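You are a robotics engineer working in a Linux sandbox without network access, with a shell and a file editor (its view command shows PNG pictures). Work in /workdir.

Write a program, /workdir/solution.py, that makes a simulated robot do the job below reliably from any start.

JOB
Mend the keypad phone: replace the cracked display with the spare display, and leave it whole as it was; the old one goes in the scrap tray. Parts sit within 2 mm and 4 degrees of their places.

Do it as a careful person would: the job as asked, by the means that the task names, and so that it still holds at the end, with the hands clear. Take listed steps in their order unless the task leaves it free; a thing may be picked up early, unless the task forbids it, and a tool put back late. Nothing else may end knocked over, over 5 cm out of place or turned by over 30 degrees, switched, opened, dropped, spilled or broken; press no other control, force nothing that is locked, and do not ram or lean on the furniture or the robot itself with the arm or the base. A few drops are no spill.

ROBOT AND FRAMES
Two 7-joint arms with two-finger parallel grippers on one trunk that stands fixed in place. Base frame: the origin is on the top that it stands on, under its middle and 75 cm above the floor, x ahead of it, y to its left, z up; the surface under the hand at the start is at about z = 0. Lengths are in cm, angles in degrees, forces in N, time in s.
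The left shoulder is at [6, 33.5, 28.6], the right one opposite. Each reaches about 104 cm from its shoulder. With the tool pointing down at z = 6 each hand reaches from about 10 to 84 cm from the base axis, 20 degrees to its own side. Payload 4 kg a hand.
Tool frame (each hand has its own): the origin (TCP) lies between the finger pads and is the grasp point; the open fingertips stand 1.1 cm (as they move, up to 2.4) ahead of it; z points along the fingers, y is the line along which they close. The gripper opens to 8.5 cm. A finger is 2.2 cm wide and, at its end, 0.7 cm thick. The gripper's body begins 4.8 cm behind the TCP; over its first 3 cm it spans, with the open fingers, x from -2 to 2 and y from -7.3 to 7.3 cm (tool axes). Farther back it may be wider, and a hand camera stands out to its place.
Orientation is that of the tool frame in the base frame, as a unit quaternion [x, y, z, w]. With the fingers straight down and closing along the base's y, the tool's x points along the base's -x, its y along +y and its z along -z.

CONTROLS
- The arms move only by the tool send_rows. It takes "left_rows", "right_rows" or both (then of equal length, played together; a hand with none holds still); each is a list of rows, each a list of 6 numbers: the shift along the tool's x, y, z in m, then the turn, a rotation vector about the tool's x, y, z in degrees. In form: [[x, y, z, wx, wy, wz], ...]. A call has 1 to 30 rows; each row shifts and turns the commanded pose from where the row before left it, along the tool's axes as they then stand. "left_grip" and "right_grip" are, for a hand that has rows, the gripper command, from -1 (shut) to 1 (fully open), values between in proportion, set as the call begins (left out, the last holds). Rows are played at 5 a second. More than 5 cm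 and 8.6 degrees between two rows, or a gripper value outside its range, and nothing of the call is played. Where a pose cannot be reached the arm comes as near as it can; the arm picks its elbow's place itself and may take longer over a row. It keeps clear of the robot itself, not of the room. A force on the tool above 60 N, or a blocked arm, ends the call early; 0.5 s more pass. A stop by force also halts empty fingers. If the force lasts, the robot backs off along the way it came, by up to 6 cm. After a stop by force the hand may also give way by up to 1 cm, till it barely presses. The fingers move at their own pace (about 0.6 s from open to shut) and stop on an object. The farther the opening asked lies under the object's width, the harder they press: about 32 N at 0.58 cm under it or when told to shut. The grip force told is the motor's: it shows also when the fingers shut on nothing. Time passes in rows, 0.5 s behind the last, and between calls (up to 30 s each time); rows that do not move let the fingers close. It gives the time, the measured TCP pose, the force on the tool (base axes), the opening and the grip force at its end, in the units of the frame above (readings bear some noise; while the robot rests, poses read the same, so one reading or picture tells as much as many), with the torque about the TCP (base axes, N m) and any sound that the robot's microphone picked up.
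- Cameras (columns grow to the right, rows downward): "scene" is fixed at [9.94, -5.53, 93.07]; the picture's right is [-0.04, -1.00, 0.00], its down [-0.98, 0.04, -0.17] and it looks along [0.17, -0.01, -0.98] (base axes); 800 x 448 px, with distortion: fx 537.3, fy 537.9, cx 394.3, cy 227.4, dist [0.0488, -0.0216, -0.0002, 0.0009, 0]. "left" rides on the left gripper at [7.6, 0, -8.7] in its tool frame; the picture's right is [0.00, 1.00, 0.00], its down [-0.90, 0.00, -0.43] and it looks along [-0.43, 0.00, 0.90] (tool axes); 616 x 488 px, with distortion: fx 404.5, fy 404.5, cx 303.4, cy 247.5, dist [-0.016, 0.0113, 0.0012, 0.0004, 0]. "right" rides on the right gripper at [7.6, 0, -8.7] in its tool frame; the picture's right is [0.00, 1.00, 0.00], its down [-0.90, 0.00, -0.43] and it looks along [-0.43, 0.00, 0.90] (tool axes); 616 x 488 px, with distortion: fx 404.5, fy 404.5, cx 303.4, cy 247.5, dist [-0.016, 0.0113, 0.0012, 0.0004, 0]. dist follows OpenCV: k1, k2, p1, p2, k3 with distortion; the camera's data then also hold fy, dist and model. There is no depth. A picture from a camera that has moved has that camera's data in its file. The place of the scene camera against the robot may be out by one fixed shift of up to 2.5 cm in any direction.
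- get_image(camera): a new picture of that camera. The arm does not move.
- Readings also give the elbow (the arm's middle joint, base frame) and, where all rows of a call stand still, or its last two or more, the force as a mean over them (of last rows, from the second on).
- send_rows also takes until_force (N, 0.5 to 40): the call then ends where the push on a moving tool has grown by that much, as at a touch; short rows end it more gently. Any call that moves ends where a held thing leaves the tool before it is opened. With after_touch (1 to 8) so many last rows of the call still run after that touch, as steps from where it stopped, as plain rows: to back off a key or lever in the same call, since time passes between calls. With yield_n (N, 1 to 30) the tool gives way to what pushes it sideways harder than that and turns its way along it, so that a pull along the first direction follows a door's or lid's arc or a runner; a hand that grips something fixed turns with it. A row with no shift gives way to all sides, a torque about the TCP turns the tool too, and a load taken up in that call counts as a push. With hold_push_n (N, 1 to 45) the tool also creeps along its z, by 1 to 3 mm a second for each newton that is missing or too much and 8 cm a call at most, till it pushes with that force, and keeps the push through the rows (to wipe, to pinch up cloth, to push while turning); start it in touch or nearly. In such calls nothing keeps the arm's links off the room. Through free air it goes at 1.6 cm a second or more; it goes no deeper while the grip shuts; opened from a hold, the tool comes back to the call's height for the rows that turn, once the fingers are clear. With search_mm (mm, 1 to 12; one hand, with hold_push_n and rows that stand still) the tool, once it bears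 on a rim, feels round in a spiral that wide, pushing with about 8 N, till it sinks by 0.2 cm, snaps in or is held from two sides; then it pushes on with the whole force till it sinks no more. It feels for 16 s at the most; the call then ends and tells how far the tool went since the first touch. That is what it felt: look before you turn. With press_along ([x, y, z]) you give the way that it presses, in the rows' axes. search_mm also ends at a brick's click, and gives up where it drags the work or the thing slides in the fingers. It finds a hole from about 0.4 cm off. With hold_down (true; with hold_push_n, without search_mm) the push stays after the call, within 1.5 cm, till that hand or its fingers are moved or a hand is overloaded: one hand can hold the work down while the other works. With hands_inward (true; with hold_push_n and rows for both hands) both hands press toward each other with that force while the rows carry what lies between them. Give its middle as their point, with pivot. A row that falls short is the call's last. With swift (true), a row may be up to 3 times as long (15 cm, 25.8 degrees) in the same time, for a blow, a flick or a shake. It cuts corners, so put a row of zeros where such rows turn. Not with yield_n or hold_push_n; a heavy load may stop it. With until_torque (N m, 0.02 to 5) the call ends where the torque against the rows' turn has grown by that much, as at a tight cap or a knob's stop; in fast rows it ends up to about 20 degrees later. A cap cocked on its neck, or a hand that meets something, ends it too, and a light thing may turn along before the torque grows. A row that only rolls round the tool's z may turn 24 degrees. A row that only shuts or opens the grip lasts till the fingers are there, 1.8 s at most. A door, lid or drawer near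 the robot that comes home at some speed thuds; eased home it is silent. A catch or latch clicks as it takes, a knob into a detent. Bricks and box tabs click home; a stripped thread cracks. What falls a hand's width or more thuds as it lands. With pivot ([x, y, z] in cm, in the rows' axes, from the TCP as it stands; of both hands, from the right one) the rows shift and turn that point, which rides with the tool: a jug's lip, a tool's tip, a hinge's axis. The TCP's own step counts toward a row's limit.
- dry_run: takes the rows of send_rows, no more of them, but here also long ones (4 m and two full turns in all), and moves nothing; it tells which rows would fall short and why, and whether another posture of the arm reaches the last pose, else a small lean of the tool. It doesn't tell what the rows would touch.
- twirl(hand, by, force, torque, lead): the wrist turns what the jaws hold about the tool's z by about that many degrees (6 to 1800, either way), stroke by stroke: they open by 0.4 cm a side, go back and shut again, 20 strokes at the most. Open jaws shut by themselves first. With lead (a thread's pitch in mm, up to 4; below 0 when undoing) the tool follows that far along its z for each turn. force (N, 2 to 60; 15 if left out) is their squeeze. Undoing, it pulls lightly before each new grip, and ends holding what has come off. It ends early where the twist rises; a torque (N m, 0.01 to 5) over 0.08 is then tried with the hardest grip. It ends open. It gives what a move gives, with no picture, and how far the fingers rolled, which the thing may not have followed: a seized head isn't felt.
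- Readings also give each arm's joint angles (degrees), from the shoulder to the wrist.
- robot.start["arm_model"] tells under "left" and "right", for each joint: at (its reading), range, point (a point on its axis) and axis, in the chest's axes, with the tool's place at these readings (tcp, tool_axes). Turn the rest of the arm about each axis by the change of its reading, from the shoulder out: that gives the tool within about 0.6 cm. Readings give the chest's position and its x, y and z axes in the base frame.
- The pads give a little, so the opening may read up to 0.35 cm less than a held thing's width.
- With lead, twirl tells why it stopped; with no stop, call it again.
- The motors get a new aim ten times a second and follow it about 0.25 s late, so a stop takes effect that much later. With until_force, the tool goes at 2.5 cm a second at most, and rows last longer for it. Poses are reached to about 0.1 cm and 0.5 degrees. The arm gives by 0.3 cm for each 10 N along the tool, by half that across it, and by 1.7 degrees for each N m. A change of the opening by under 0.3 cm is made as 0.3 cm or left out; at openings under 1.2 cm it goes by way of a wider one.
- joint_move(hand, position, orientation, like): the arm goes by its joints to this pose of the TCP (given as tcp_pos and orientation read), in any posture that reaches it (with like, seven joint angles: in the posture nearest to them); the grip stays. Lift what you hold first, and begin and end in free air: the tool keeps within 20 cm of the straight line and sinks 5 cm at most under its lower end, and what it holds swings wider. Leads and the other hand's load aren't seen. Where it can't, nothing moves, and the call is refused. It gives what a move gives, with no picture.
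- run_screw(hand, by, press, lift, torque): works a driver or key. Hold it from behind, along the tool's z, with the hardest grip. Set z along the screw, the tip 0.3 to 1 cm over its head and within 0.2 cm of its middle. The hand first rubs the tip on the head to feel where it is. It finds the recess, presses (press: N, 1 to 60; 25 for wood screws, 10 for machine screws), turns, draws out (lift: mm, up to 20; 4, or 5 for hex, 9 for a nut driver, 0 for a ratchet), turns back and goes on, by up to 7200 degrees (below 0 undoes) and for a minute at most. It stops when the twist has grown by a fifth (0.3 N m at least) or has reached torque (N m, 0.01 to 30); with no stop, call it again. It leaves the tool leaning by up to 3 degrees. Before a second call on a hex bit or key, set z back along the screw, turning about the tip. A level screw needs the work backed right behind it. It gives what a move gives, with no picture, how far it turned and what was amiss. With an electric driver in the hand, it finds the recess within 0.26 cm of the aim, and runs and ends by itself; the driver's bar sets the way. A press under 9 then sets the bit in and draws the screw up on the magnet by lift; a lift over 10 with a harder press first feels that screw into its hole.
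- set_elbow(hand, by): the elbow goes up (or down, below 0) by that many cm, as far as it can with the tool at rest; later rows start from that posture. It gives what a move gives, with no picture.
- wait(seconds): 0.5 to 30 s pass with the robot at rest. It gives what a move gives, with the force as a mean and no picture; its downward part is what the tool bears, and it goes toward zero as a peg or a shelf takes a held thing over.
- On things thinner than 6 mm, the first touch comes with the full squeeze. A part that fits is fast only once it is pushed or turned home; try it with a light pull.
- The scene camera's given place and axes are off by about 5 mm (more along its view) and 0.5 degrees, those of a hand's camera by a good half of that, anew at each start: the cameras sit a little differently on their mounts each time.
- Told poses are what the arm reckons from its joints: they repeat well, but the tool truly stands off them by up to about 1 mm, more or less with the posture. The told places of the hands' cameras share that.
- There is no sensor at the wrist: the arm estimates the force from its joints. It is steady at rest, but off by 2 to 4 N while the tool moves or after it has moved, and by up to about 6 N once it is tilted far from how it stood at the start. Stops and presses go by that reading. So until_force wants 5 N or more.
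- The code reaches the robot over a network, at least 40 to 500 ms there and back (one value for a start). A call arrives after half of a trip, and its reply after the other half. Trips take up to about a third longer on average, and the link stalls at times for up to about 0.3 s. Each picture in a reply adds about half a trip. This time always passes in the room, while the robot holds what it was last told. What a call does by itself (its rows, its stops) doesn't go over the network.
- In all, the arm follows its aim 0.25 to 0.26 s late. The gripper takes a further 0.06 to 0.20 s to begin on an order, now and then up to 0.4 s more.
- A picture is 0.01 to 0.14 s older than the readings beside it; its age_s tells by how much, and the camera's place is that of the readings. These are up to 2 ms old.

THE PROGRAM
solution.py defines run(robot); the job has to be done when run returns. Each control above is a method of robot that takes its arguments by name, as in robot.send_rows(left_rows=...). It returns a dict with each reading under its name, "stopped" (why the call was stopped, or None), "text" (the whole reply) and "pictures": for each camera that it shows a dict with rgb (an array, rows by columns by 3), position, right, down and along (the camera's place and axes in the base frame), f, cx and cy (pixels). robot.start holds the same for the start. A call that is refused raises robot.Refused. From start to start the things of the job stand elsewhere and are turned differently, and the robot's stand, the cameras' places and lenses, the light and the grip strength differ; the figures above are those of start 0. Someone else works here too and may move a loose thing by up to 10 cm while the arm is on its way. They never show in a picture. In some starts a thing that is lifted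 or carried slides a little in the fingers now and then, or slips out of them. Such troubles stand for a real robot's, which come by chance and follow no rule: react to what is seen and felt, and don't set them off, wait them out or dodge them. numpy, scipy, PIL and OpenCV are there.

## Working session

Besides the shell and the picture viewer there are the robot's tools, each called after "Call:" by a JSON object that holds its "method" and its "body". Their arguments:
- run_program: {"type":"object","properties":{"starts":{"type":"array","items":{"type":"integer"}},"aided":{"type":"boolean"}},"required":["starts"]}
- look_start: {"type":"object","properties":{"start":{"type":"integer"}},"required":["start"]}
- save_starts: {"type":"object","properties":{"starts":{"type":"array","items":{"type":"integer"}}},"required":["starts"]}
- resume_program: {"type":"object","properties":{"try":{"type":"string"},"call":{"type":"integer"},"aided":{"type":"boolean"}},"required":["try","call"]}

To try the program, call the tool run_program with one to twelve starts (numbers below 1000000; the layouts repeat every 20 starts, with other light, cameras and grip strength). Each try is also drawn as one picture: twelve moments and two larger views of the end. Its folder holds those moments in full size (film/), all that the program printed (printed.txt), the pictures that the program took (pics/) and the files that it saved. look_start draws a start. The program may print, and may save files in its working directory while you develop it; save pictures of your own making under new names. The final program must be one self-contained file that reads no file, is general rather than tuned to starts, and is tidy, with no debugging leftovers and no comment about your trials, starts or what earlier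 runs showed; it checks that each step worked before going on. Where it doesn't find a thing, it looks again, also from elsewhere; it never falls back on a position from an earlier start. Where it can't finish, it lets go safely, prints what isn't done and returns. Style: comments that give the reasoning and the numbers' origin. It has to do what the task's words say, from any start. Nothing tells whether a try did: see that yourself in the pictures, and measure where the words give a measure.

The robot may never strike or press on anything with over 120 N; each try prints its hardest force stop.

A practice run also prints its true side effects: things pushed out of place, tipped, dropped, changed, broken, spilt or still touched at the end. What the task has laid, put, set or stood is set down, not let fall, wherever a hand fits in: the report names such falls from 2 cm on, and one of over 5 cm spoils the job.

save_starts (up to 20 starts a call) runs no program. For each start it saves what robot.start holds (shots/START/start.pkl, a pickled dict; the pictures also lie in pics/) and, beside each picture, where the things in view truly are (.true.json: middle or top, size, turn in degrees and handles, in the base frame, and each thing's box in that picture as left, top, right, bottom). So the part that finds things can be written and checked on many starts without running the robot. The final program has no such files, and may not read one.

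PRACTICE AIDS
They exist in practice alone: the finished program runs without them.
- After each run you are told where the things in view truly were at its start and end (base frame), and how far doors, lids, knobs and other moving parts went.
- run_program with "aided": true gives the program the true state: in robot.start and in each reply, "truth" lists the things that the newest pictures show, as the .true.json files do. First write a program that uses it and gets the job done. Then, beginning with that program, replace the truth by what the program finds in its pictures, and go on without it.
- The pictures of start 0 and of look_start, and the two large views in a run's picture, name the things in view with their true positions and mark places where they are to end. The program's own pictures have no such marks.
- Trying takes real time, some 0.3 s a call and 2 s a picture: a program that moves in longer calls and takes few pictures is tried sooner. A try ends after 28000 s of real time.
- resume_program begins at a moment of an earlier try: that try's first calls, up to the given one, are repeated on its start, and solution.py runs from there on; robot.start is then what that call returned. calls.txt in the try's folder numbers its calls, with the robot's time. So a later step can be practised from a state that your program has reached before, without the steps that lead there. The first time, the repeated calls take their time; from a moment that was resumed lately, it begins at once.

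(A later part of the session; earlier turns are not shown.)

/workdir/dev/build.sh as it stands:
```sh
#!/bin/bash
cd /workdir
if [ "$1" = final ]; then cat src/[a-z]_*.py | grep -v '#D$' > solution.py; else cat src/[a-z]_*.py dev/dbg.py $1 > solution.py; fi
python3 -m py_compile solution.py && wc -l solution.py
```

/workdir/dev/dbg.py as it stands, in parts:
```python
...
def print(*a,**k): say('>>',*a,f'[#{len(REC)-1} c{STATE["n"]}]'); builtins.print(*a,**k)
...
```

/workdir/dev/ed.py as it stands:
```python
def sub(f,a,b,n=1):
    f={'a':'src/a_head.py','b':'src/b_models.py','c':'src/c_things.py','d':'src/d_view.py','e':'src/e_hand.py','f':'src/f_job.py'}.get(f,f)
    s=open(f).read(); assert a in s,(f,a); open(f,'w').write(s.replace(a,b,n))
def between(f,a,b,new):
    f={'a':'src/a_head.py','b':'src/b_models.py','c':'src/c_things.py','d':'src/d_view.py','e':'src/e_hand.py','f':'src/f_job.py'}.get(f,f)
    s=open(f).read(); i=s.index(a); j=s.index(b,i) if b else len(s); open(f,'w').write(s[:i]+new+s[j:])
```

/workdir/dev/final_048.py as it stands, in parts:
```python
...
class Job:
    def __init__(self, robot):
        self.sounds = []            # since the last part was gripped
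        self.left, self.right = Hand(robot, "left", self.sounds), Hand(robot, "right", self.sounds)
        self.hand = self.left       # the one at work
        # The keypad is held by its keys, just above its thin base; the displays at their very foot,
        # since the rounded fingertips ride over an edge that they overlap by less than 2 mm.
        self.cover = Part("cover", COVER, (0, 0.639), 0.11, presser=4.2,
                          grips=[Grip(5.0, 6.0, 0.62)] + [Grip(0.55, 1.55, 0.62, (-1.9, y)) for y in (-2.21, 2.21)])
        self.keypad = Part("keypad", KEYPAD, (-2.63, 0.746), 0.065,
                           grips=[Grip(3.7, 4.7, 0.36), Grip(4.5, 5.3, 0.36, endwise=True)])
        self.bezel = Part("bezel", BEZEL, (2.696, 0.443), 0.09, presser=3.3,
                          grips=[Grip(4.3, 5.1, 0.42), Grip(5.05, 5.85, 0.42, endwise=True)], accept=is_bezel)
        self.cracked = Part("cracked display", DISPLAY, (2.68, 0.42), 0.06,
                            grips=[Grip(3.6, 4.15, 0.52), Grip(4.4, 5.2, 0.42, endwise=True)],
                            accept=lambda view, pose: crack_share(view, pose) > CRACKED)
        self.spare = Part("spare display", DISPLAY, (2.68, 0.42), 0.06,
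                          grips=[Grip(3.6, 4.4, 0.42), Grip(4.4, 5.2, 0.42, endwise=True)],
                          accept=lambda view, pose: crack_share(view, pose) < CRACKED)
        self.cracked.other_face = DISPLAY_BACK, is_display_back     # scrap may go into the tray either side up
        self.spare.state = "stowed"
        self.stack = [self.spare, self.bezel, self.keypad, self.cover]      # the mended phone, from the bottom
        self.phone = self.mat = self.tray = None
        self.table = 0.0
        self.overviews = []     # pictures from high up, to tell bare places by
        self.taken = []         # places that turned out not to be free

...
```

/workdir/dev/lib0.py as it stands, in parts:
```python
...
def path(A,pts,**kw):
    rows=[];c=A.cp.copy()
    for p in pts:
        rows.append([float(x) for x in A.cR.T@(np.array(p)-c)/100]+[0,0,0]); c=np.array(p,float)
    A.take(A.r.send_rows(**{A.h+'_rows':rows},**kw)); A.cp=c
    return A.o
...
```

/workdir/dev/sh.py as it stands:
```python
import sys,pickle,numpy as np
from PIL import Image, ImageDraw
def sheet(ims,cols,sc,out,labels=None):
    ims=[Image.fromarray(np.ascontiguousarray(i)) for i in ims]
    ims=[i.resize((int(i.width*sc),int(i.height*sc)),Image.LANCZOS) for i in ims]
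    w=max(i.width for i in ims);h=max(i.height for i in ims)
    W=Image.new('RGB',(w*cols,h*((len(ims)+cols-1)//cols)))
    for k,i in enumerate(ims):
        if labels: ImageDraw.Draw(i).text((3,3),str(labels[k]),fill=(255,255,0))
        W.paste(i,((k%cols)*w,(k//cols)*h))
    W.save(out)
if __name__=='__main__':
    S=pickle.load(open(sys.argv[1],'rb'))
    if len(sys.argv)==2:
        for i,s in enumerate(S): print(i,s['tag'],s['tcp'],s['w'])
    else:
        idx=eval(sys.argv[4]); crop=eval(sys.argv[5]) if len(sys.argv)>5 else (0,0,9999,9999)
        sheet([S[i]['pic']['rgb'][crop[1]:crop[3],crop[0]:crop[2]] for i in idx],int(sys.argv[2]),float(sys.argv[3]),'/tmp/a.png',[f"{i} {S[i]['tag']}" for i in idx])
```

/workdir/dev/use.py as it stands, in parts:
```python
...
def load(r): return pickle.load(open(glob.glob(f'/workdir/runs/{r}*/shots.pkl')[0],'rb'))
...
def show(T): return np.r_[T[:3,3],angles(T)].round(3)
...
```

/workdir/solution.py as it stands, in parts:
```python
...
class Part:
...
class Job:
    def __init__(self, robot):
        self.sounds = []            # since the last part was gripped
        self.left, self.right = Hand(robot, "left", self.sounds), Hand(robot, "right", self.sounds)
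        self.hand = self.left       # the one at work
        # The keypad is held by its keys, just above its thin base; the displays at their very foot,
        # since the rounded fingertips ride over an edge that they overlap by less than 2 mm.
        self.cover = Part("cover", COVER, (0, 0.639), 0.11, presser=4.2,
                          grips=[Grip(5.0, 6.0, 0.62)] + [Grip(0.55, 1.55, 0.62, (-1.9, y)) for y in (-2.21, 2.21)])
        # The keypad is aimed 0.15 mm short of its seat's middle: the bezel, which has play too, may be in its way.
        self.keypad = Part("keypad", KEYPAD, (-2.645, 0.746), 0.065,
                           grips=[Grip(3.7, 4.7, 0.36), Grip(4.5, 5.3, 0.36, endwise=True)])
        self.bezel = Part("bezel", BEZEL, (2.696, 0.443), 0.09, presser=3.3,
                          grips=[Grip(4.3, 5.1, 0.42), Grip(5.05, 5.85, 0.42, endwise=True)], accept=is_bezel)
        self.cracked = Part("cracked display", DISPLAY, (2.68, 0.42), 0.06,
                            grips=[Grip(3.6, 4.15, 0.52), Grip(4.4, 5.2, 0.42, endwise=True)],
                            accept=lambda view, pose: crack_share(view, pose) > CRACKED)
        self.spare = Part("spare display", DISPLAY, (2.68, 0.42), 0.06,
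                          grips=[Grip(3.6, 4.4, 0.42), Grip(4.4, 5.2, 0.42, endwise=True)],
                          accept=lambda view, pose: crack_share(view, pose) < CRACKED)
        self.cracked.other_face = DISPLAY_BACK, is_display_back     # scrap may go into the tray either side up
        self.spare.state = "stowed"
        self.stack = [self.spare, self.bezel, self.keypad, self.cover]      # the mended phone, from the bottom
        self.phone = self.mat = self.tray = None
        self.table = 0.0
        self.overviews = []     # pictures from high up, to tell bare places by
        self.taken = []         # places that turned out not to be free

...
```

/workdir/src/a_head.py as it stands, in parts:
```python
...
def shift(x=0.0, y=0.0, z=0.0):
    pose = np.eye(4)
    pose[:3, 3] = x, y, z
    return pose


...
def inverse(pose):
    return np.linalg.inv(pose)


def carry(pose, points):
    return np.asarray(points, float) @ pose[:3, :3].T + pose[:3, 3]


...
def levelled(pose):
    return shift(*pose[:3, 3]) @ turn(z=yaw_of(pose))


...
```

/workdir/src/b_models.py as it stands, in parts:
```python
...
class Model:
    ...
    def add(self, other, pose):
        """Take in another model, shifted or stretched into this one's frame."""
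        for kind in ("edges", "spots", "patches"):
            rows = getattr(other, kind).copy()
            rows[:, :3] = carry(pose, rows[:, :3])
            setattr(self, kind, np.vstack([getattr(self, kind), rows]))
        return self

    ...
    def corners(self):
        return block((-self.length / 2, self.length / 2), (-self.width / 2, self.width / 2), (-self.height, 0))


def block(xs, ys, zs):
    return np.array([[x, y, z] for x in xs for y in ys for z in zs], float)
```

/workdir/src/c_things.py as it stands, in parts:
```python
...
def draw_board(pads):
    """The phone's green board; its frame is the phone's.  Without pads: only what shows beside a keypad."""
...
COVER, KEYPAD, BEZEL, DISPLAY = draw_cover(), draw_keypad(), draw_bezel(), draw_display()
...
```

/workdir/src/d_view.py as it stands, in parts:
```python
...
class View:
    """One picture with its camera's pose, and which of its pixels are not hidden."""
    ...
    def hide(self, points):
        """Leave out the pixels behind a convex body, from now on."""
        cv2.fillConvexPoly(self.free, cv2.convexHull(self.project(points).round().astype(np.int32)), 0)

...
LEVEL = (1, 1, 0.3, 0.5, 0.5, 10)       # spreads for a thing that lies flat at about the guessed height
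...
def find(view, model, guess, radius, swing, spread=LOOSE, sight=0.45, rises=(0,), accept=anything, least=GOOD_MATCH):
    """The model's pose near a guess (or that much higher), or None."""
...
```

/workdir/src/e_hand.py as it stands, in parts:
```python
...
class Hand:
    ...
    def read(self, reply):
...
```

```bash
cd /workdir && cat > /tmp/kp.py <<'E'
exec(open('/workdir/dev/use.py').read())
import json
def vw(p):
    d=json.load(open(p[:-4]+'.json')); d['rgb']=cv2.imread(p)[:,:,::-1].copy(); return View(d)
SEAT=shift(-2.63,0,0.746)
for r in sys.argv[1:]:
    print(r)
    ps=sorted(glob.glob(f'/workdir/runs/{r}/pics/*_left.png'),key=lambda p:int(os.path.basename(p).split('_')[0]))
    last=vw(ps[-1]); c=last.camera
    C=find(last,COVER,shift(c[0,3]+7.6,c[1,3],2.55),2.0,10)
    ph=levelled(C)@shift(0,0,-0.639)
    for p in ps[-22:-5]:
        v=vw(p); c=v.camera
        if np.linalg.norm(c[:2,3]+[7.6,0]-(ph@SEAT)[:2,3])>1.0: continue
        K=find(v,KEYPAD,ph@SEAT,1.0,6,rises=(0,0.6,1.3),sight=.3)
        if K is None: print(os.path.basename(p),'none'); continue
        for near,far,right,left in KEYPAD.solids:
            v.hide(carry(K,block((near,far),(right,left),(-KEYPAD.height/2,0))))
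        m=draw_board(pads=True); m.add(BEZEL,shift(2.696,0,0.443))
        P=find(v,m,ph,0.7,3,LEVEL,sight=0.15)
        if P is None: print(os.path.basename(p),'no phone'); continue
        o=inverse(SEAT)@inverse(P)@K; cs=KEYPAD.corners()[1::2]
        print(os.path.basename(p),'cam z',round(c[2,3],2),show(o),(carry(o,cs)-cs)[:,2], cs[:,:2].tolist() if 0 else '')
print(KEYPAD.corners()[1::2])
E
python3 /tmp/kp.py 050_start191 050_start193 050_start199
```

```text
050_start191
205_left.png cam z 14.66 [ 0.241 -0.011  0.897 -0.112 -3.324 -0.522] [0.747 0.74  1.054 1.047] 
207_left.png cam z 13.81 [ 0.287  0.033  0.152  0.158 -4.328 -0.133] [-0.054 -0.042  0.346  0.358] 
211_left.png cam z 13.37 [ 0.38   0.021 -0.309 -0.244 -4.367  0.051] [-0.502 -0.52  -0.098 -0.116] 
214_left.png cam z 13.45 [ 0.243 -0.026 -0.342 -0.166 -2.74  -0.488] [-0.463 -0.474 -0.209 -0.221] 
217_left.png cam z 13.42 [ 0.423  0.102 -0.299 -0.147 -3.82   0.09 ] [-0.47  -0.481 -0.117 -0.128] 
220_left.png cam z 13.4 [ 0.25  -0.036 -0.361 -0.311 -3.119 -0.058] [-0.494 -0.516 -0.205 -0.228] 
224_left.png cam z 13.38 [ 0.365 -0.031 -0.291  0.057 -4.474  0.037] [-0.5   -0.496 -0.086 -0.082] 
228_left.png cam z 15.07 [ 0.066 -0.022  0.093 -0.235 -1.093 -0.206] [0.051 0.034 0.152 0.135] 
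230_left.png cam z 15.08 [ 0.068 -0.02   0.09  -0.2   -1.083 -0.204] [0.047 0.032 0.147 0.133] 
237_left.png cam z 14.75 [ 0.33  -0.05   1.016 -0.347 -3.603 -0.233] [0.861 0.837 1.195 1.17 ] 
239_left.png cam z 14.63 [ 0.23   0.005  0.814 -0.079 -3.164  0.015] [0.671 0.665 0.963 0.958] 
241_left.png cam z 14.02 [ 0.399 -0.041  0.2    0.044 -3.018  0.023] [0.059 0.062 0.338 0.341] 
244_left.png cam z 13.43 [ 0.294 -0.045 -0.34  -0.439 -3.622 -0.092] [-0.491 -0.523 -0.156 -0.188] 
248_left.png cam z 15.05 [-0.036  0.04   0.059 -0.514  0.073 -0.224] [0.081 0.044 0.075 0.037] 
050_start193
184_left.png cam z 14.71 [ 0.307 -0.01   0.999  0.158 -2.377 -0.206] [0.883 0.895 1.103 1.115] 
186_left.png cam z 14.02 [ 0.254  0.036  0.335 -0.239 -3.052 -0.291] [0.203 0.186 0.485 0.468] 
190_left.png cam z 13.31 [ 0.273 -0.069 -0.356  0.006 -2.897  0.179] [-0.49  -0.49  -0.222 -0.222] 
193_left.png cam z 13.44 [ 0.18   0.016 -0.291  0.024 -2.406  0.185] [-0.403 -0.401 -0.18  -0.179] 
197_left.png cam z 14.97 [-0.035 -0.032 -0.018 -0.286  0.853  0.065] [ 0.032  0.011 -0.047 -0.068] 
200_left.png cam z 14.98 [-0.039 -0.03  -0.011 -0.056  0.983  0.084] [ 0.036  0.032 -0.055 -0.059] 
206_left.png cam z 14.75 [ 0.19   0.005  1.06  -0.037 -1.644  0.109] [0.986 0.983 1.138 1.135] 
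208_left.png cam z 14.58 [ 0.209  0.003  1.022  0.03  -2.705  0.092] [0.896 0.898 1.146 1.148] 
210_left.png cam z 13.93 [ 0.225 -0.029  0.356 -0.082 -2.517 -0.066] [0.242 0.236 0.475 0.469] 
214_left.png cam z 13.2 [ 0.239 -0.015 -0.341  0.027 -2.65   0.053] [-0.464 -0.462 -0.219 -0.217] 
218_left.png cam z 15.02 [ 0.031 -0.023 -0.068 -0.114 -0.208 -0.052] [-0.074 -0.082 -0.055 -0.063] 
050_start199
224_left.png cam z 14.66 [ 0.29  -0.01   0.981 -0.431 -2.913 -0.289] [0.862 0.83  1.131 1.1  ] 
227_left.png cam z 13.92 [ 0.271 -0.043  0.269  0.145 -2.886 -0.092] [0.131 0.141 0.397 0.408] 
230_left.png cam z 13.42 [ 0.29   0.03  -0.23  -0.351 -3.776 -0.144] [-0.392 -0.417 -0.043 -0.068] 
234_left.png cam z 15.09 [ 0.02   0.028  0.092 -0.513 -0.632 -0.18 ] [0.081 0.044 0.14  0.102] 
236_left.png cam z 15.08 [ 0.033  0.027  0.07  -0.366 -0.686 -0.236] [0.051 0.025 0.115 0.088] 
243_left.png cam z 14.68 [ 0.285  0.019  0.981  0.357 -2.794  0.325] [0.839 0.865 1.098 1.123] 
245_left.png cam z 14.66 [ 0.276  0.028  0.969  0.461 -2.733  0.257] [0.826 0.859 1.079 1.112] 
247_left.png cam z 13.95 [ 0.28  -0.036  0.327 -0.237 -3.451  0.166] [0.176 0.158 0.495 0.477] 
250_left.png cam z 13.33 [ 0.268 -0.031 -0.319  0.189 -2.977  0.075] [-0.464 -0.45  -0.188 -0.175] 
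254_left.png cam z 15.1 [ 0.017 -0.005  0.039 -0.369  0.065 -0.339] [0.055 0.028 0.049 0.022] 
[[-2.65 -2.1   0.  ]
 [-2.65  2.1   0.  ]
 [ 2.65 -2.1   0.  ]
 [ 2.65  2.1   0.  ]]
```

```bash
cd /workdir && for r in $(ls runs | cut -d_ -f1 | sort -u | tail -22); do n=$(ls -d runs/${r}_* | wc -l); k=$(grep -l "keypad is not down" runs/${r}_*/printed.txt 2>/dev/null | wc -l); kk=$(cat runs/${r}_*/printed.txt | grep -c "keypad is not down"); echo "$r tries $n with keypad retry $k total $kk"; done; cat runs/0{36,37,40,41,48,50}_*/printed.txt | sort | uniq -c | sort -rn; grep -n "def draw_squeezed_keypad" -A28 src/c_things.py; grep -n "def draw_keypad" -A25 src/c_things.py
```

```text
027 tries 1 with keypad retry 0 total 0
028 tries 1 with keypad retry 1 total 1
029 tries 12 with keypad retry 0 total 0
030 tries 12 with keypad retry 0 total 0
031 tries 12 with keypad retry 0 total 0
032 tries 12 with keypad retry 1 total 1
033 tries 1 with keypad retry 0 total 0
034 tries 1 with keypad retry 0 total 0
035 tries 12 with keypad retry 0 total 0
036 tries 12 with keypad retry 0 total 0
037 tries 12 with keypad retry 0 total 0
038 tries 9 with keypad retry 0 total 0
039 tries 3 with keypad retry 0 total 0
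040 tries 12 with keypad retry 0 total 0
041 tries 12 with keypad retry 0 total 0
044 tries 4 with keypad retry 0 total 0
045 tries 12 with keypad retry 0 total 0
046 tries 8 with keypad retry 0 total 0
047 tries 10 with keypad retry 0 total 0
048 tries 12 with keypad retry 1 total 4
049 tries 4 with keypad retry 0 total 0
050 tries 12 with keypad retry 3 total 3
     71 The phone is whole again with the spare display, and the cracked one is in the scrap tray.
     12 put the cracked display in the scrap tray: the cracked display slipped out of the fingers
      7 fit the keypad: the keypad is not down on its seat
      5 take off the cover: the cover slipped out of the fingers
      5 fit the spare display: the spare display is not down on its seat
      4 fit the spare display: the spare display slipped out of the fingers
      4 fit the bezel: the bezel slipped out of the fingers
      3 take off the keypad: the keypad slipped out of the fingers
      2 put the cracked display in the scrap tray: the display did not come to rest on the tray's floor
      2 fit the spare display: the spare display needs a new grip
      2 fit the keypad: the keypad slipped out of the fingers
      2 fit the keypad: the fingers closed badly on the keypad
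      2 fit the cover: the cover needs a new grip
      1 take off the bezel: the bezel slipped out of the fingers
      1 put the cracked display in the scrap tray: a finger landed on something beside the cracked display
      1 fit the cover: the cover slipped out of the fingers
      1 fit the bezel: the hand ended 15.0 cm and 76 degrees short of its aim
      1 fit the bezel: the hand ended 14.5 cm and 75 degrees short of its aim
      1 fit the bezel: the hand ended 14.2 cm and 58 degrees short of its aim
      1 fit the bezel: the hand ended 14.1 cm and 58 degrees short of its aim
      1 fit the bezel: the hand ended 14.0 cm and 58 degrees short of its aim
      1 fit the bezel: the hand ended 13.8 cm and 57 degrees short of its aim
      1 fit the bezel: the hand ended 13.7 cm and 57 degrees short of its aim
      1 fit the bezel: the hand ended 13.6 cm and 56 degrees short of its aim
      1 fit the bezel: the hand ended 13.5 cm and 56 degrees short of its aim
      1 fit the bezel: the hand ended 13.4 cm and 55 degrees short of its aim
      1 fit the bezel: the hand ended 13.2 cm and 55 degrees short of its aim
      1 fit the bezel: the bezel needs a new grip
      1 fit the bezel: the bezel is nowhere to be seen
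      1 fit the bezel: the bezel is not down on its seat
      1 fit the bezel: a finger landed on something beside the bezel
      1 The cracked display is in the scrap tray.
      1 Not in the phone: bezel, keypad, cover
      1 Not done: gave up trying to fit the bezel.
42:def draw_squeezed_keypad(squeeze, endwise):
43-    """A grip of 23 N makes the rubber 3.5 % narrower, one of 39 N 4.9 %; each % looks like 1 mm more distance."""
44-    stretch = np.ones(4)
45-    stretch[0 if endwise else 1] = 0.984 - 0.00085 * squeeze
46-    return Model(KEYPAD.length, KEYPAD.width, KEYPAD.height).add(KEYPAD, np.diag(stretch))
47-
48-
49-def draw_bezel():
50-    bezel = Model(5.05, 4.3, 0.44)
51-    bezel.box(-2.524, 2.524, 2.173, 0.0, "light", sides="frl")          # its bright walls mirror what is near
52-    bezel.box(-1.742, 1.984, 1.589, 0.0, "light", hole=True)
53-    bezel.edge((-3.03, -0.95, -0.4), (-3.03, 0.95, -0.4), (-1, 0, 0), "light")      # the tongue
54-    bezel.patch((-2.8, -2.3, -1.95, 2.25), (-0.8, 0, 0.8), "light")
55-    bezel.patch((-1.5, 0, 1.5), (-1.88, 1.88), "light")
56-    along = np.linspace(-1.7, 1.7, 9)                                   # the middle of each of its four bars
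57-    bezel.plain = np.vstack([block((-2.13, 2.25), along, [0]), block(along, (-1.88, 1.88), [0])])
58-    bezel.solids = [(-3.05, 2.55, -2.2, 2.2)]
59-    return bezel
60-
61-
62-def draw_display():
63-    """Its outline is left out: in the phone the seat's white rim runs right beside it."""
64-    display = Model(4.4, 3.6, 0.39)
65-    display.box(-1.784, 2.080, 1.638, 0.0, "dark", "light")             # the screen
66-    display.box(-2.137, -1.889, 0.9, 0.0, "orange", "light", corner=0.1, sides="nf")    # the tab
67-    display.patch((-1.2, 0, 1.5), (-1.1, 0.3, 1.1), "dark")
68-    display.patch([-2.01], (-0.6, -0.3, 0, 0.3, 0.6), "orange")
69-    display.patch([-2.0], (-1.5, -1.2, 1.2, 1.5), "light")
70-    return display
16:def draw_keypad():
17-    keypad = Model(5.3, 4.2, 0.72)
18-    signs = [[(-1.848, -1.275), (-1.847, 0.009), (-1.744, 1.292)],      # centroid of each key's white sign
19-             [(-0.917, -1.278), (-0.922, 0.008), (-0.869, 1.286)],
20-             [(0.001, -1.269), (0.012, 0.005), (-0.005, 1.274)],
21-             [(0.928, -1.291), (0.922, 0.001), (0.901, 1.290)],
22-             [(1.884, -1.270), (1.860, 0.025), (1.882, 1.285)]]
23-    for row in range(-2, 3):
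24-        for column in range(-1, 2):
25-            x, y = 0.9 * row, 1.3 * column
26-            colour = ("red", "dark", "green")[column + 1] if row == 2 else "dark"
27-            keypad.spot((*signs[row + 2][column + 1], 0.0), 0.33, 0.42, 2)
28-            keypad.patch([x], [y - 0.42, y + 0.42], colour)
29-            if abs(row) == 2:
30-                end = 2.267 * row / 2
31-                keypad.edge((end, y - 0.42, -0.06), (end, y + 0.42, -0.06), (row / 2, 0, 0), colour, "light", 0.21)
32-            if column:
33-                side = 1.875 * column
34-                keypad.edge((x - 0.22, side, -0.06), (x + 0.22, side, -0.06), (0, column, 0), colour, "light", 0.21)
35-    for colour, y in (("red", -1.3), ("green", 1.3)):                   # these tell which way round it lies
36-        keypad.patch((1.6, 2.1), (y - 0.42, y + 0.42), colour)
37-    keypad.patch((-2.47, 2.55), (-1.6, -0.8, 0, 0.8, 1.6), "light", z=-0.38)        # its white base
38-    keypad.patch((-1.35, -0.45, 0.45, 1.35), (-2.02, 2.02), "light", z=-0.38)
39-    return keypad
40-
41-
```

```bash
cd /workdir && cat > /tmp/e.py <<'E'
exec(open('dev/ed.py').read())
sub('f','''        # The keypad is aimed 0.15 mm short of its seat's middle: the bezel, which has play too, may be in its way.
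        self.keypad = Part("keypad", KEYPAD, (-2.645, 0.746), 0.065,''','''        self.keypad = Part("keypad", KEYPAD, (-2.63, 0.746), 0.065,''')
E
python3 /tmp/e.py; dev/build.sh final && awk 'length>120' solution.py; grep -n -E 'note\(|#D|dbg' solution.py; cp solution.py dev/final_051.py; diff dev/final_048.py solution.py
```

```text
1278 solution.py
1064c1064,1065
<         touched = touched or hand.move(shift(z=-0.6) @ target, step=0.12, touch=TOUCH)
---
>         # Stretched out, the arm gives by about 0.5 before it feels the touch.
>         touched = touched or hand.move(shift(z=-1.0) @ target, step=0.12, touch=TOUCH)
```

Call:
{"method": "run_program", "body": {"starts": [203,204,205,206,207,208,209,390,211,212,213,219]}}

```text
start 203: the program ran to its end; ended at 253 s after 185 calls; force stops 0; side effects: none; picture: runs/051_start203/film.png
truly, at the start (base frame, cm): spare display middle [24.4, 11.6, 1.3], turned -93.0 degrees; keypad middle [26.2, -5.0, 2.3], turned -90.0 degrees; display bezel middle [31.3, -5.0, 2.2], turned -90.0 degrees; phone cover middle [28.8, -5.0, 2.2], turned -90.0 degrees; cracked display middle [31.5, -5.0, 2.2], turned -90.0 degrees; scrap top [17.2, -18.3, 0.4], turned -65.0 degrees; leaflet middle [55.1, -7.4, 13.3], turned -90.0 degrees; parts mat middle [30.1, 15.8, 0.6], turned -93.0 degrees; keypad phone middle [28.8, -5.0, 1.5], turned -90.0 degrees; scrap tray middle [17.2, -18.3, 1.1], turned -65.0 degrees
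truly, at the end (base frame, cm): spare display middle [31.5, -5.0, 2.2], turned -90.0 degrees; keypad middle [26.3, -5.0, 2.3], turned -90.0 degrees; display bezel middle [31.3, -5.0, 2.2], turned -90.0 degrees; phone cover middle [28.8, -5.0, 2.2], turned -90.0 degrees; cracked display middle [17.3, -18.4, 0.6], turned -129.0 degrees; scrap top [17.2, -18.3, 0.4], turned -65.0 degrees; parts mat middle [30.1, 15.8, 0.6], turned -93.0 degrees; keypad phone middle [28.8, -5.0, 1.5], turned -90.0 degrees; leaflet middle [55.1, -7.4, 13.3], turned -90.0 degrees; scrap tray middle [17.2, -18.3, 1.1], turned -65.0 degrees
The phone is whole again with the spare display, and the cracked one is in the scrap tray.

start 204: the program ran to its end; ended at 278 s after 194 calls; force stops 0; side effects: none; picture: runs/051_start204/film.png
truly, at the start (base frame, cm): spare display middle [19.0, 9.1, 1.3], turned -90.0 degrees; keypad middle [26.2, -5.0, 2.3], turned -90.0 degrees; display bezel middle [31.3, -5.0, 2.2], turned -90.0 degrees; phone cover middle [28.8, -5.0, 2.2], turned -90.0 degrees; cracked display middle [31.5, -5.0, 2.2], turned -90.0 degrees; scrap top [21.2, -19.0, 0.4], turned -103.0 degrees; leaflet middle [57.6, 1.8, 13.3], turned -90.0 degrees; parts mat middle [24.5, 13.6, 0.6], turned -90.0 degrees; keypad phone middle [28.8, -5.0, 1.5], turned -90.0 degrees; shield can middle [44.5, 47.2, 1.2], turned -90.0 degrees; scrap tray middle [21.2, -19.0, 1.1], turned -103.0 degrees
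truly, at the end (base frame, cm): spare display middle [31.5, -5.0, 2.2], turned -90.0 degrees; keypad middle [26.2, -5.0, 2.3], turned -90.0 degrees; display bezel middle [31.2, -5.0, 2.2], turned -90.0 degrees; phone cover middle [28.8, -5.0, 2.2], turned -90.0 degrees; cracked display middle [21.4, -19.0, 0.6], turned -127.0 degrees; scrap top [21.2, -19.0, 0.4], turned -103.0 degrees; parts mat middle [24.5, 13.6, 0.6], turned -90.0 degrees; keypad phone middle [28.8, -5.0, 1.5], turned -90.0 degrees; leaflet middle [57.6, 1.8, 13.3], turned -90.0 degrees; scrap tray middle [21.2, -19.0, 1.1], turned -103.0 degrees
take off the cover: the cover slipped out of the fingers
The phone is whole again with the spare display, and the cracked one is in the scrap tray.

start 205: the program ran to its end; ended at 262 s after 181 calls; force stops 0; side effects: none; picture: runs/051_start205/film.png
truly, at the start (base frame, cm): spare display middle [20.8, 6.7, 1.3], turned -73.0 degrees; keypad middle [26.2, -5.0, 2.3], turned -90.0 degrees; display bezel middle [31.3, -5.0, 2.2], turned -90.0 degrees; phone cover middle [28.8, -5.0, 2.2], turned -90.0 degrees; cracked display middle [31.5, -5.0, 2.2], turned -90.0 degrees; scrap top [36.4, -19.7, 0.4], turned -91.0 degrees; scrap tray middle [36.4, -19.7, 1.1], turned -91.0 degrees; leaflet middle [55.9, -7.6, 13.3], turned -88.0 degrees; parts mat middle [24.8, 12.6, 0.6], turned -73.0 degrees; keypad phone middle [28.8, -5.0, 1.5], turned -90.0 degrees
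truly, at the end (base frame, cm): spare display middle [31.5, -5.0, 2.2], turned -90.0 degrees; keypad middle [26.3, -5.0, 2.3], turned -90.0 degrees; display bezel middle [31.3, -5.0, 2.2], turned -90.0 degrees; phone cover middle [28.8, -5.0, 2.2], turned -90.0 degrees; cracked display middle [36.5, -19.7, 0.6], turned -120.0 degrees; scrap top [36.4, -19.7, 0.4], turned -91.0 degrees; parts mat middle [24.8, 12.6, 0.6], turned -73.0 degrees; keypad phone middle [28.8, -5.0, 1.5], turned -90.0 degrees; leaflet middle [55.9, -7.6, 13.3], turned -88.0 degrees; scrap tray middle [36.4, -19.7, 1.1], turned -91.0 degrees
The phone is whole again with the spare display, and the cracked one is in the scrap tray.

start 206: the program ran to its end; ended at 248 s after 190 calls; force stops 0; side effects: none; picture: runs/051_start206/film.png
truly, at the start (base frame, cm): spare display middle [20.4, 11.8, 1.3], turned -115.0 degrees; keypad middle [21.2, -5.0, 2.3], turned -90.0 degrees; display bezel middle [26.3, -5.0, 2.2], turned -90.0 degrees; phone cover middle [23.8, -5.0, 2.2], turned -90.0 degrees; cracked display middle [26.5, -5.0, 2.2], turned -90.0 degrees; scrap top [23.3, -16.3, 0.4], turned 104.0 degrees; leaflet middle [53.6, -1.7, 13.3], turned -86.0 degrees; parts mat middle [27.3, 13.5, 0.6], turned -115.0 degrees; keypad phone middle [23.8, -5.0, 1.5], turned -90.0 degrees; scrap tray middle [23.3, -16.3, 1.1], turned 104.0 degrees
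truly, at the end (base frame, cm): spare display middle [26.6, -5.0, 2.2], turned -90.0 degrees; keypad middle [21.3, -5.0, 2.3], turned -90.0 degrees; display bezel middle [26.3, -5.0, 2.2], turned -90.0 degrees; phone cover middle [23.8, -5.0, 2.2], turned -90.0 degrees; cracked display middle [23.3, -16.5, 0.6], turned -125.0 degrees; scrap top [23.3, -16.3, 0.4], turned 104.0 degrees; parts mat middle [27.3, 13.5, 0.6], turned -115.0 degrees; keypad phone middle [23.8, -5.0, 1.5], turned -90.0 degrees; leaflet middle [53.6, -1.7, 13.3], turned -86.0 degrees; scrap tray middle [23.3, -16.3, 1.1], turned 104.0 degrees
The phone is whole again with the spare display, and the cracked one is in the scrap tray.

start 207: the program ran to its end; ended at 288 s after 185 calls; force stops 0; side effects: none; picture: runs/051_start207/film.png
truly, at the start (base frame, cm): spare display middle [25.3, 6.3, 1.3], turned -92.0 degrees; keypad middle [26.2, -5.0, 2.3], turned -90.0 degrees; display bezel middle [31.3, -5.0, 2.2], turned -90.0 degrees; phone cover middle [28.8, -5.0, 2.2], turned -90.0 degrees; cracked display middle [31.5, -5.0, 2.2], turned -90.0 degrees; scrap top [21.5, -19.6, 0.4], turned -55.0 degrees; leaflet middle [56.7, -7.2, 13.3], turned -84.0 degrees; parts mat middle [30.9, 10.7, 0.6], turned -92.0 degrees; keypad phone middle [28.8, -5.0, 1.5], turned -90.0 degrees; scrap tray middle [21.5, -19.6, 1.1], turned -55.0 degrees; shield can middle [44.5, 47.2, 1.2], turned -90.0 degrees
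truly, at the end (base frame, cm): spare display middle [31.5, -5.0, 2.2], turned -90.0 degrees; keypad middle [26.2, -5.0, 2.3], turned -90.0 degrees; display bezel middle [31.3, -5.0, 2.2], turned -89.0 degrees; phone cover middle [28.8, -5.0, 2.2], turned -90.0 degrees; cracked display middle [21.6, -19.7, 0.6], turned -127.0 degrees; scrap top [21.5, -19.6, 0.4], turned -55.0 degrees; parts mat middle [30.9, 10.7, 0.6], turned -92.0 degrees; keypad phone middle [28.8, -5.0, 1.5], turned -90.0 degrees; leaflet middle [56.7, -7.2, 13.3], turned -84.0 degrees; scrap tray middle [21.5, -19.6, 1.1], turned -55.0 degrees
The phone is whole again with the spare display, and the cracked one is in the scrap tray.

start 208: the program ran to its end; ended at 290 s after 205 calls; force stops 0; side effects: none; picture: runs/051_start208/film.png
truly, at the start (base frame, cm): spare display middle [11.8, 9.7, 1.3], turned -101.0 degrees; keypad middle [21.2, -5.0, 2.3], turned -90.0 degrees; display bezel middle [26.3, -5.0, 2.2], turned -90.0 degrees; phone cover middle [23.8, -5.0, 2.2], turned -90.0 degrees; cracked display middle [26.5, -5.0, 2.2], turned -90.0 degrees; scrap top [28.4, -26.2, 0.4], turned -70.0 degrees; leaflet middle [52.8, 0.1, 13.3], turned -90.0 degrees; scrap tray middle [28.4, -26.2, 1.1], turned -70.0 degrees; parts mat middle [18.1, 13.1, 0.6], turned -101.0 degrees
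truly, at the end (base frame, cm): spare display middle [26.5, -5.0, 2.2], turned -90.0 degrees; keypad middle [21.3, -5.0, 2.3], turned -90.0 degrees; display bezel middle [26.3, -5.0, 2.2], turned -90.0 degrees; phone cover middle [23.8, -5.0, 2.2], turned -90.0 degrees; cracked display middle [28.5, -26.3, 0.6], turned -125.0 degrees; scrap top [28.4, -26.2, 0.4], turned -70.0 degrees; parts mat middle [18.1, 13.1, 0.6], turned -101.0 degrees; keypad phone middle [23.8, -5.0, 1.5], turned -90.0 degrees; leaflet middle [52.8, 0.1, 13.3], turned -90.0 degrees
fit the bezel: the bezel slipped out of the fingers
The phone is whole again with the spare display, and the cracked one is in the scrap tray.

start 209: the program ran to its end; ended at 280 s after 194 calls; force stops 0; side effects: none; picture: runs/051_start209/film.png
truly, at the start (base frame, cm): spare display middle [19.7, 5.2, 1.3], turned -86.0 degrees; keypad middle [26.2, -5.0, 2.3], turned -90.0 degrees; display bezel middle [31.3, -5.0, 2.2], turned -90.0 degrees; phone cover middle [28.8, -5.0, 2.2], turned -90.0 degrees; cracked display middle [31.5, -5.0, 2.2], turned -90.0 degrees; scrap top [22.9, -24.6, 0.4], turned -97.0 degrees; leaflet middle [55.3, -13.6, 13.3], turned -93.0 degrees; scrap tray middle [22.9, -24.6, 1.1], turned -97.0 degrees; keypad phone middle [28.8, -5.0, 1.5], turned -90.0 degrees; parts mat middle [24.9, 10.0, 0.6], turned -86.0 degrees
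truly, at the end (base frame, cm): spare display middle [31.5, -5.0, 2.2], turned -90.0 degrees; keypad middle [26.3, -5.0, 2.3], turned -90.0 degrees; display bezel middle [31.3, -5.0, 2.2], turned -90.0 degrees; phone cover middle [28.8, -5.0, 2.2], turned -90.0 degrees; cracked display middle [23.0, -24.7, 0.6], turned -127.0 degrees; scrap top [22.9, -24.7, 0.4], turned -97.0 degrees; parts mat middle [24.9, 10.0, 0.6], turned -86.0 degrees; keypad phone middle [28.8, -5.0, 1.5], turned -90.0 degrees; leaflet middle [55.3, -13.6, 13.3], turned -93.0 degrees; scrap tray middle [22.9, -24.7, 1.1], turned -97.0 degrees
The phone is whole again with the spare display, and the cracked one is in the scrap tray.

start 390: the program ran to its end; ended at 277 s after 200 calls; force stops 0; side effects: none; picture: runs/051_start390/film.png
truly, at the start (base frame, cm): spare display middle [19.6, 14.8, 1.3], turned -121.0 degrees; keypad middle [26.2, -5.0, 2.3], turned -90.0 degrees; display bezel middle [31.3, -5.0, 2.2], turned -90.0 degrees; phone cover middle [28.8, -5.0, 2.2], turned -90.0 degrees; cracked display middle [31.5, -5.0, 2.2], turned -90.0 degrees; scrap top [34.1, -21.2, 0.4], turned -109.0 degrees; leaflet middle [57.2, -12.4, 13.3], turned -94.0 degrees; scrap tray middle [34.1, -21.2, 1.1], turned -109.0 degrees; parts mat middle [26.6, 15.8, 0.6], turned -121.0 degrees; keypad phone middle [28.8, -5.0, 1.5], turned -90.0 degrees
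truly, at the end (base frame, cm): spare display middle [31.5, -5.0, 2.2], turned -90.0 degrees; keypad middle [26.3, -5.0, 2.3], turned -90.0 degrees; display bezel middle [31.3, -5.0, 2.2], turned -90.0 degrees; phone cover middle [28.8, -5.0, 2.2], turned -90.0 degrees; cracked display middle [34.0, -21.2, 0.6], turned -122.0 degrees; scrap top [34.1, -21.2, 0.4], turned -109.0 degrees; parts mat middle [26.6, 15.8, 0.6], turned -121.0 degrees; keypad phone middle [28.8, -5.0, 1.5], turned -90.0 degrees; leaflet middle [57.2, -12.4, 13.3], turned -94.0 degrees; scrap tray middle [34.1, -21.2, 1.1], turned -109.0 degrees
The phone is whole again with the spare display, and the cracked one is in the scrap tray.

start 211: the program ran to its end; ended at 302 s after 191 calls; force stops 0; side effects: none; picture: runs/051_start211/film.png
truly, at the start (base frame, cm): spare display middle [17.6, 5.0, 1.3], turned -103.0 degrees; keypad middle [21.2, -10.0, 2.3], turned -90.0 degrees; display bezel middle [26.3, -10.0, 2.2], turned -90.0 degrees; phone cover middle [23.8, -10.0, 2.2], turned -90.0 degrees; cracked display middle [26.5, -10.0, 2.2], turned -90.0 degrees; scrap top [27.2, -23.9, 0.4], turned -115.0 degrees; leaflet middle [51.9, -1.1, 13.3], turned -91.0 degrees; keypad phone middle [23.8, -10.0, 1.5], turned -90.0 degrees; parts mat middle [23.9, 8.2, 0.6], turned -103.0 degrees; scrap tray middle [27.2, -23.9, 1.1], turned -115.0 degrees
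truly, at the end (base frame, cm): spare display middle [26.5, -10.0, 2.2], turned -90.0 degrees; keypad middle [21.2, -10.0, 2.3], turned -90.0 degrees; display bezel middle [26.2, -10.0, 2.2], turned -90.0 degrees; phone cover middle [23.8, -10.0, 2.2], turned -90.0 degrees; cracked display middle [27.4, -23.9, 0.6], turned -125.0 degrees; scrap top [27.2, -23.9, 0.4], turned -115.0 degrees; parts mat middle [23.9, 8.2, 0.6], turned -103.0 degrees; leaflet middle [51.9, -1.1, 13.3], turned -91.0 degrees; keypad phone middle [23.8, -10.0, 1.5], turned -90.0 degrees; shield can middle [39.5, 42.2, 1.2], turned -90.0 degrees; scrap tray middle [27.2, -23.9, 1.1], turned -115.0 degrees
The phone is whole again with the spare display, and the cracked one is in the scrap tray.

start 212: the program ran to its end; ended at 285 s after 197 calls; force stops 0; side effects: none; picture: runs/051_start212/film.png
truly, at the start (base frame, cm): spare display middle [24.3, 8.2, 1.3], turned -78.0 degrees; keypad middle [26.2, -5.0, 2.3], turned -90.0 degrees; display bezel middle [31.3, -5.0, 2.2], turned -90.0 degrees; phone cover middle [28.8, -5.0, 2.2], turned -90.0 degrees; cracked display middle [31.5, -5.0, 2.2], turned -90.0 degrees; scrap top [24.2, -19.3, 0.4], turned -115.0 degrees; leaflet middle [56.2, -7.3, 13.3], turned -87.0 degrees; parts mat middle [28.7, 13.8, 0.6], turned -78.0 degrees; keypad phone middle [28.8, -5.0, 1.5], turned -90.0 degrees; scrap tray middle [24.2, -19.3, 1.1], turned -115.0 degrees
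truly, at the end (base frame, cm): spare display middle [31.5, -5.0, 2.2], turned -90.0 degrees; keypad middle [26.2, -5.0, 2.3], turned -90.0 degrees; display bezel middle [31.3, -5.0, 2.2], turned -90.0 degrees; phone cover middle [28.8, -5.0, 2.2], turned -90.0 degrees; cracked display middle [24.4, -19.4, 0.6], turned -126.0 degrees; scrap top [24.2, -19.3, 0.4], turned -115.0 degrees; parts mat middle [28.7, 13.8, 0.6], turned -78.0 degrees; keypad phone middle [28.8, -5.0, 1.5], turned -90.0 degrees; leaflet middle [56.2, -7.3, 13.3], turned -87.0 degrees; scrap tray middle [24.2, -19.3, 1.1], turned -115.0 degrees
The phone is whole again with the spare display, and the cracked one is in the scrap tray.

start 213: the program ran to its end; ended at 269 s after 210 calls; force stops 0; side effects: none; picture: runs/051_start213/film.png
truly, at the start (base frame, cm): spare display middle [15.1, 6.7, 1.3], turned -70.0 degrees; keypad middle [21.2, -5.0, 2.3], turned -90.0 degrees; display bezel middle [26.3, -5.0, 2.2], turned -90.0 degrees; phone cover middle [23.8, -5.0, 2.2], turned -90.0 degrees; cracked display middle [26.5, -5.0, 2.2], turned -90.0 degrees; scrap top [13.5, -17.5, 0.4], turned -80.0 degrees; leaflet middle [52.7, -0.7, 13.3], turned -92.0 degrees; parts mat middle [18.7, 12.7, 0.6], turned -70.0 degrees
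truly, at the end (base frame, cm): spare display middle [26.5, -5.0, 2.2], turned -90.0 degrees; keypad middle [21.2, -5.0, 2.3], turned -90.0 degrees; display bezel middle [26.2, -5.0, 2.2], turned -90.0 degrees; phone cover middle [23.8, -5.0, 2.2], turned -90.0 degrees; cracked display middle [13.6, -17.7, 0.6], turned -131.0 degrees; scrap top [13.5, -17.6, 0.4], turned -80.0 degrees; parts mat middle [18.7, 12.7, 0.6], turned -70.0 degrees; keypad phone middle [23.8, -5.0, 1.5], turned -90.0 degrees; leaflet middle [52.7, -0.7, 13.3], turned -92.0 degrees; scrap tray middle [13.5, -17.6, 1.1], turned -80.0 degrees
fit the spare display: the spare display is not down on its seat
The phone is whole again with the spare display, and the cracked one is in the scrap tray.

start 219: the program ran to its end; ended at 336 s after 186 calls; force stops 0; side effects: none; picture: runs/051_start219/film.png
truly, at the start (base frame, cm): spare display middle [19.6, 8.9, 1.3], turned -123.0 degrees; keypad middle [26.2, -10.0, 2.3], turned -90.0 degrees; display bezel middle [31.3, -10.0, 2.2], turned -90.0 degrees; phone cover middle [28.8, -10.0, 2.2], turned -90.0 degrees; cracked display middle [31.5, -10.0, 2.2], turned -90.0 degrees; scrap top [32.0, -31.3, 0.4], turned -126.0 degrees; leaflet middle [56.4, -1.6, 13.3], turned -90.0 degrees; scrap tray middle [32.0, -31.3, 1.1], turned -126.0 degrees; parts mat middle [26.6, 9.6, 0.6], turned -123.0 degrees
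truly, at the end (base frame, cm): spare display middle [31.5, -10.0, 2.2], turned -90.0 degrees; keypad middle [26.2, -10.0, 2.3], turned -90.0 degrees; display bezel middle [31.3, -10.0, 2.2], turned -90.0 degrees; phone cover middle [28.8, -10.0, 2.2], turned -90.0 degrees; cracked display middle [32.1, -31.5, 0.6], turned -123.0 degrees; scrap top [32.0, -31.4, 0.4], turned -126.0 degrees; parts mat middle [26.6, 9.6, 0.6], turned -123.0 degrees; keypad phone middle [28.8, -10.0, 1.5], turned -90.0 degrees; leaflet middle [56.4, -1.6, 13.3], turned -90.0 degrees; scrap tray middle [32.0, -31.4, 1.1], turned -126.0 degrees; shield can middle [44.5, 42.2, 1.2], turned -90.0 degrees
The phone is whole again with the spare display, and the cracked one is in the scrap tray.
```

```bash
cd /workdir && python3 dev/endcheck.py 051; md5sum solution.py dev/final_051.py runs/051_start208/solution.py
```

```text
start203 cover dz [0.4 0.5 0.3 0.3] keypad dz [0.2 0.2 0.2 0.2] keypad dxy [0.3 0. ] 0.8
start204 cover dz [-0.1 -0.  -0.2 -0.1] keypad dz [-0.1 -0.1 -0.2 -0.2] keypad dxy [ 0.  -0.1] 0.77
start205 cover dz [ 0.3  0.2 -0.3 -0.5] keypad dz [0. 0. 0. 0.] keypad dxy [-0.1  0. ] 0.79
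start206 cover dz [-0.4 -0.2 -0.5 -0.3] keypad dz [-0.1 -0.1 -0.1 -0.1] keypad dxy [-0.1  0. ] 0.85
start207 cover dz [ 0.2  0.3 -0.1 -0.1] keypad dz [-0.   0.   0.1  0.1] keypad dxy [ 0.  -0.2] 0.7
start208 cover dz [0.  0.2 0.  0.2] keypad dz [0.3 0.2 0.3 0.2] keypad dxy [-0.1 -0.1] 0.8
start209 cover dz [0.3 0.4 0.2 0.3] keypad dz [-0.   0.   0.   0.1] keypad dxy [ 0.3 -0.2] 0.71
start211 cover dz [-0.   0.1 -0.3 -0.2] keypad dz [-0.3 -0.2 -0.3 -0.3] keypad dxy [-0.1  0. ] 0.78
start212 cover dz [-0.1  0.1  0.   0.2] keypad dz [0.2 0.2 0.1 0.1] keypad dxy [-0.   0.3] 0.68
start213 cover dz [-0.   0.2  0.1  0.3] keypad dz [0.2 0.2 0.2 0.2] keypad dxy [-0.  -0.1] 0.65
start219 cover dz [-0.  -0.2 -0.2 -0.4] keypad dz [ 0.   0.1 -0.1 -0.1] keypad dxy [ 0.1 -0.1] 0.82
start390 cover dz [ 0.1  0.2 -0.4 -0.3] keypad dz [-0.2 -0.3 -0.2 -0.3] keypad dxy [-0.2 -0.2] 0.76
dd9654e761dc153c77bbe4cc007cf047  solution.py
dd9654e761dc153c77bbe4cc007cf047  dev/final_051.py
dd9654e761dc153c77bbe4cc007cf047  runs/051_start208/solution.py
```

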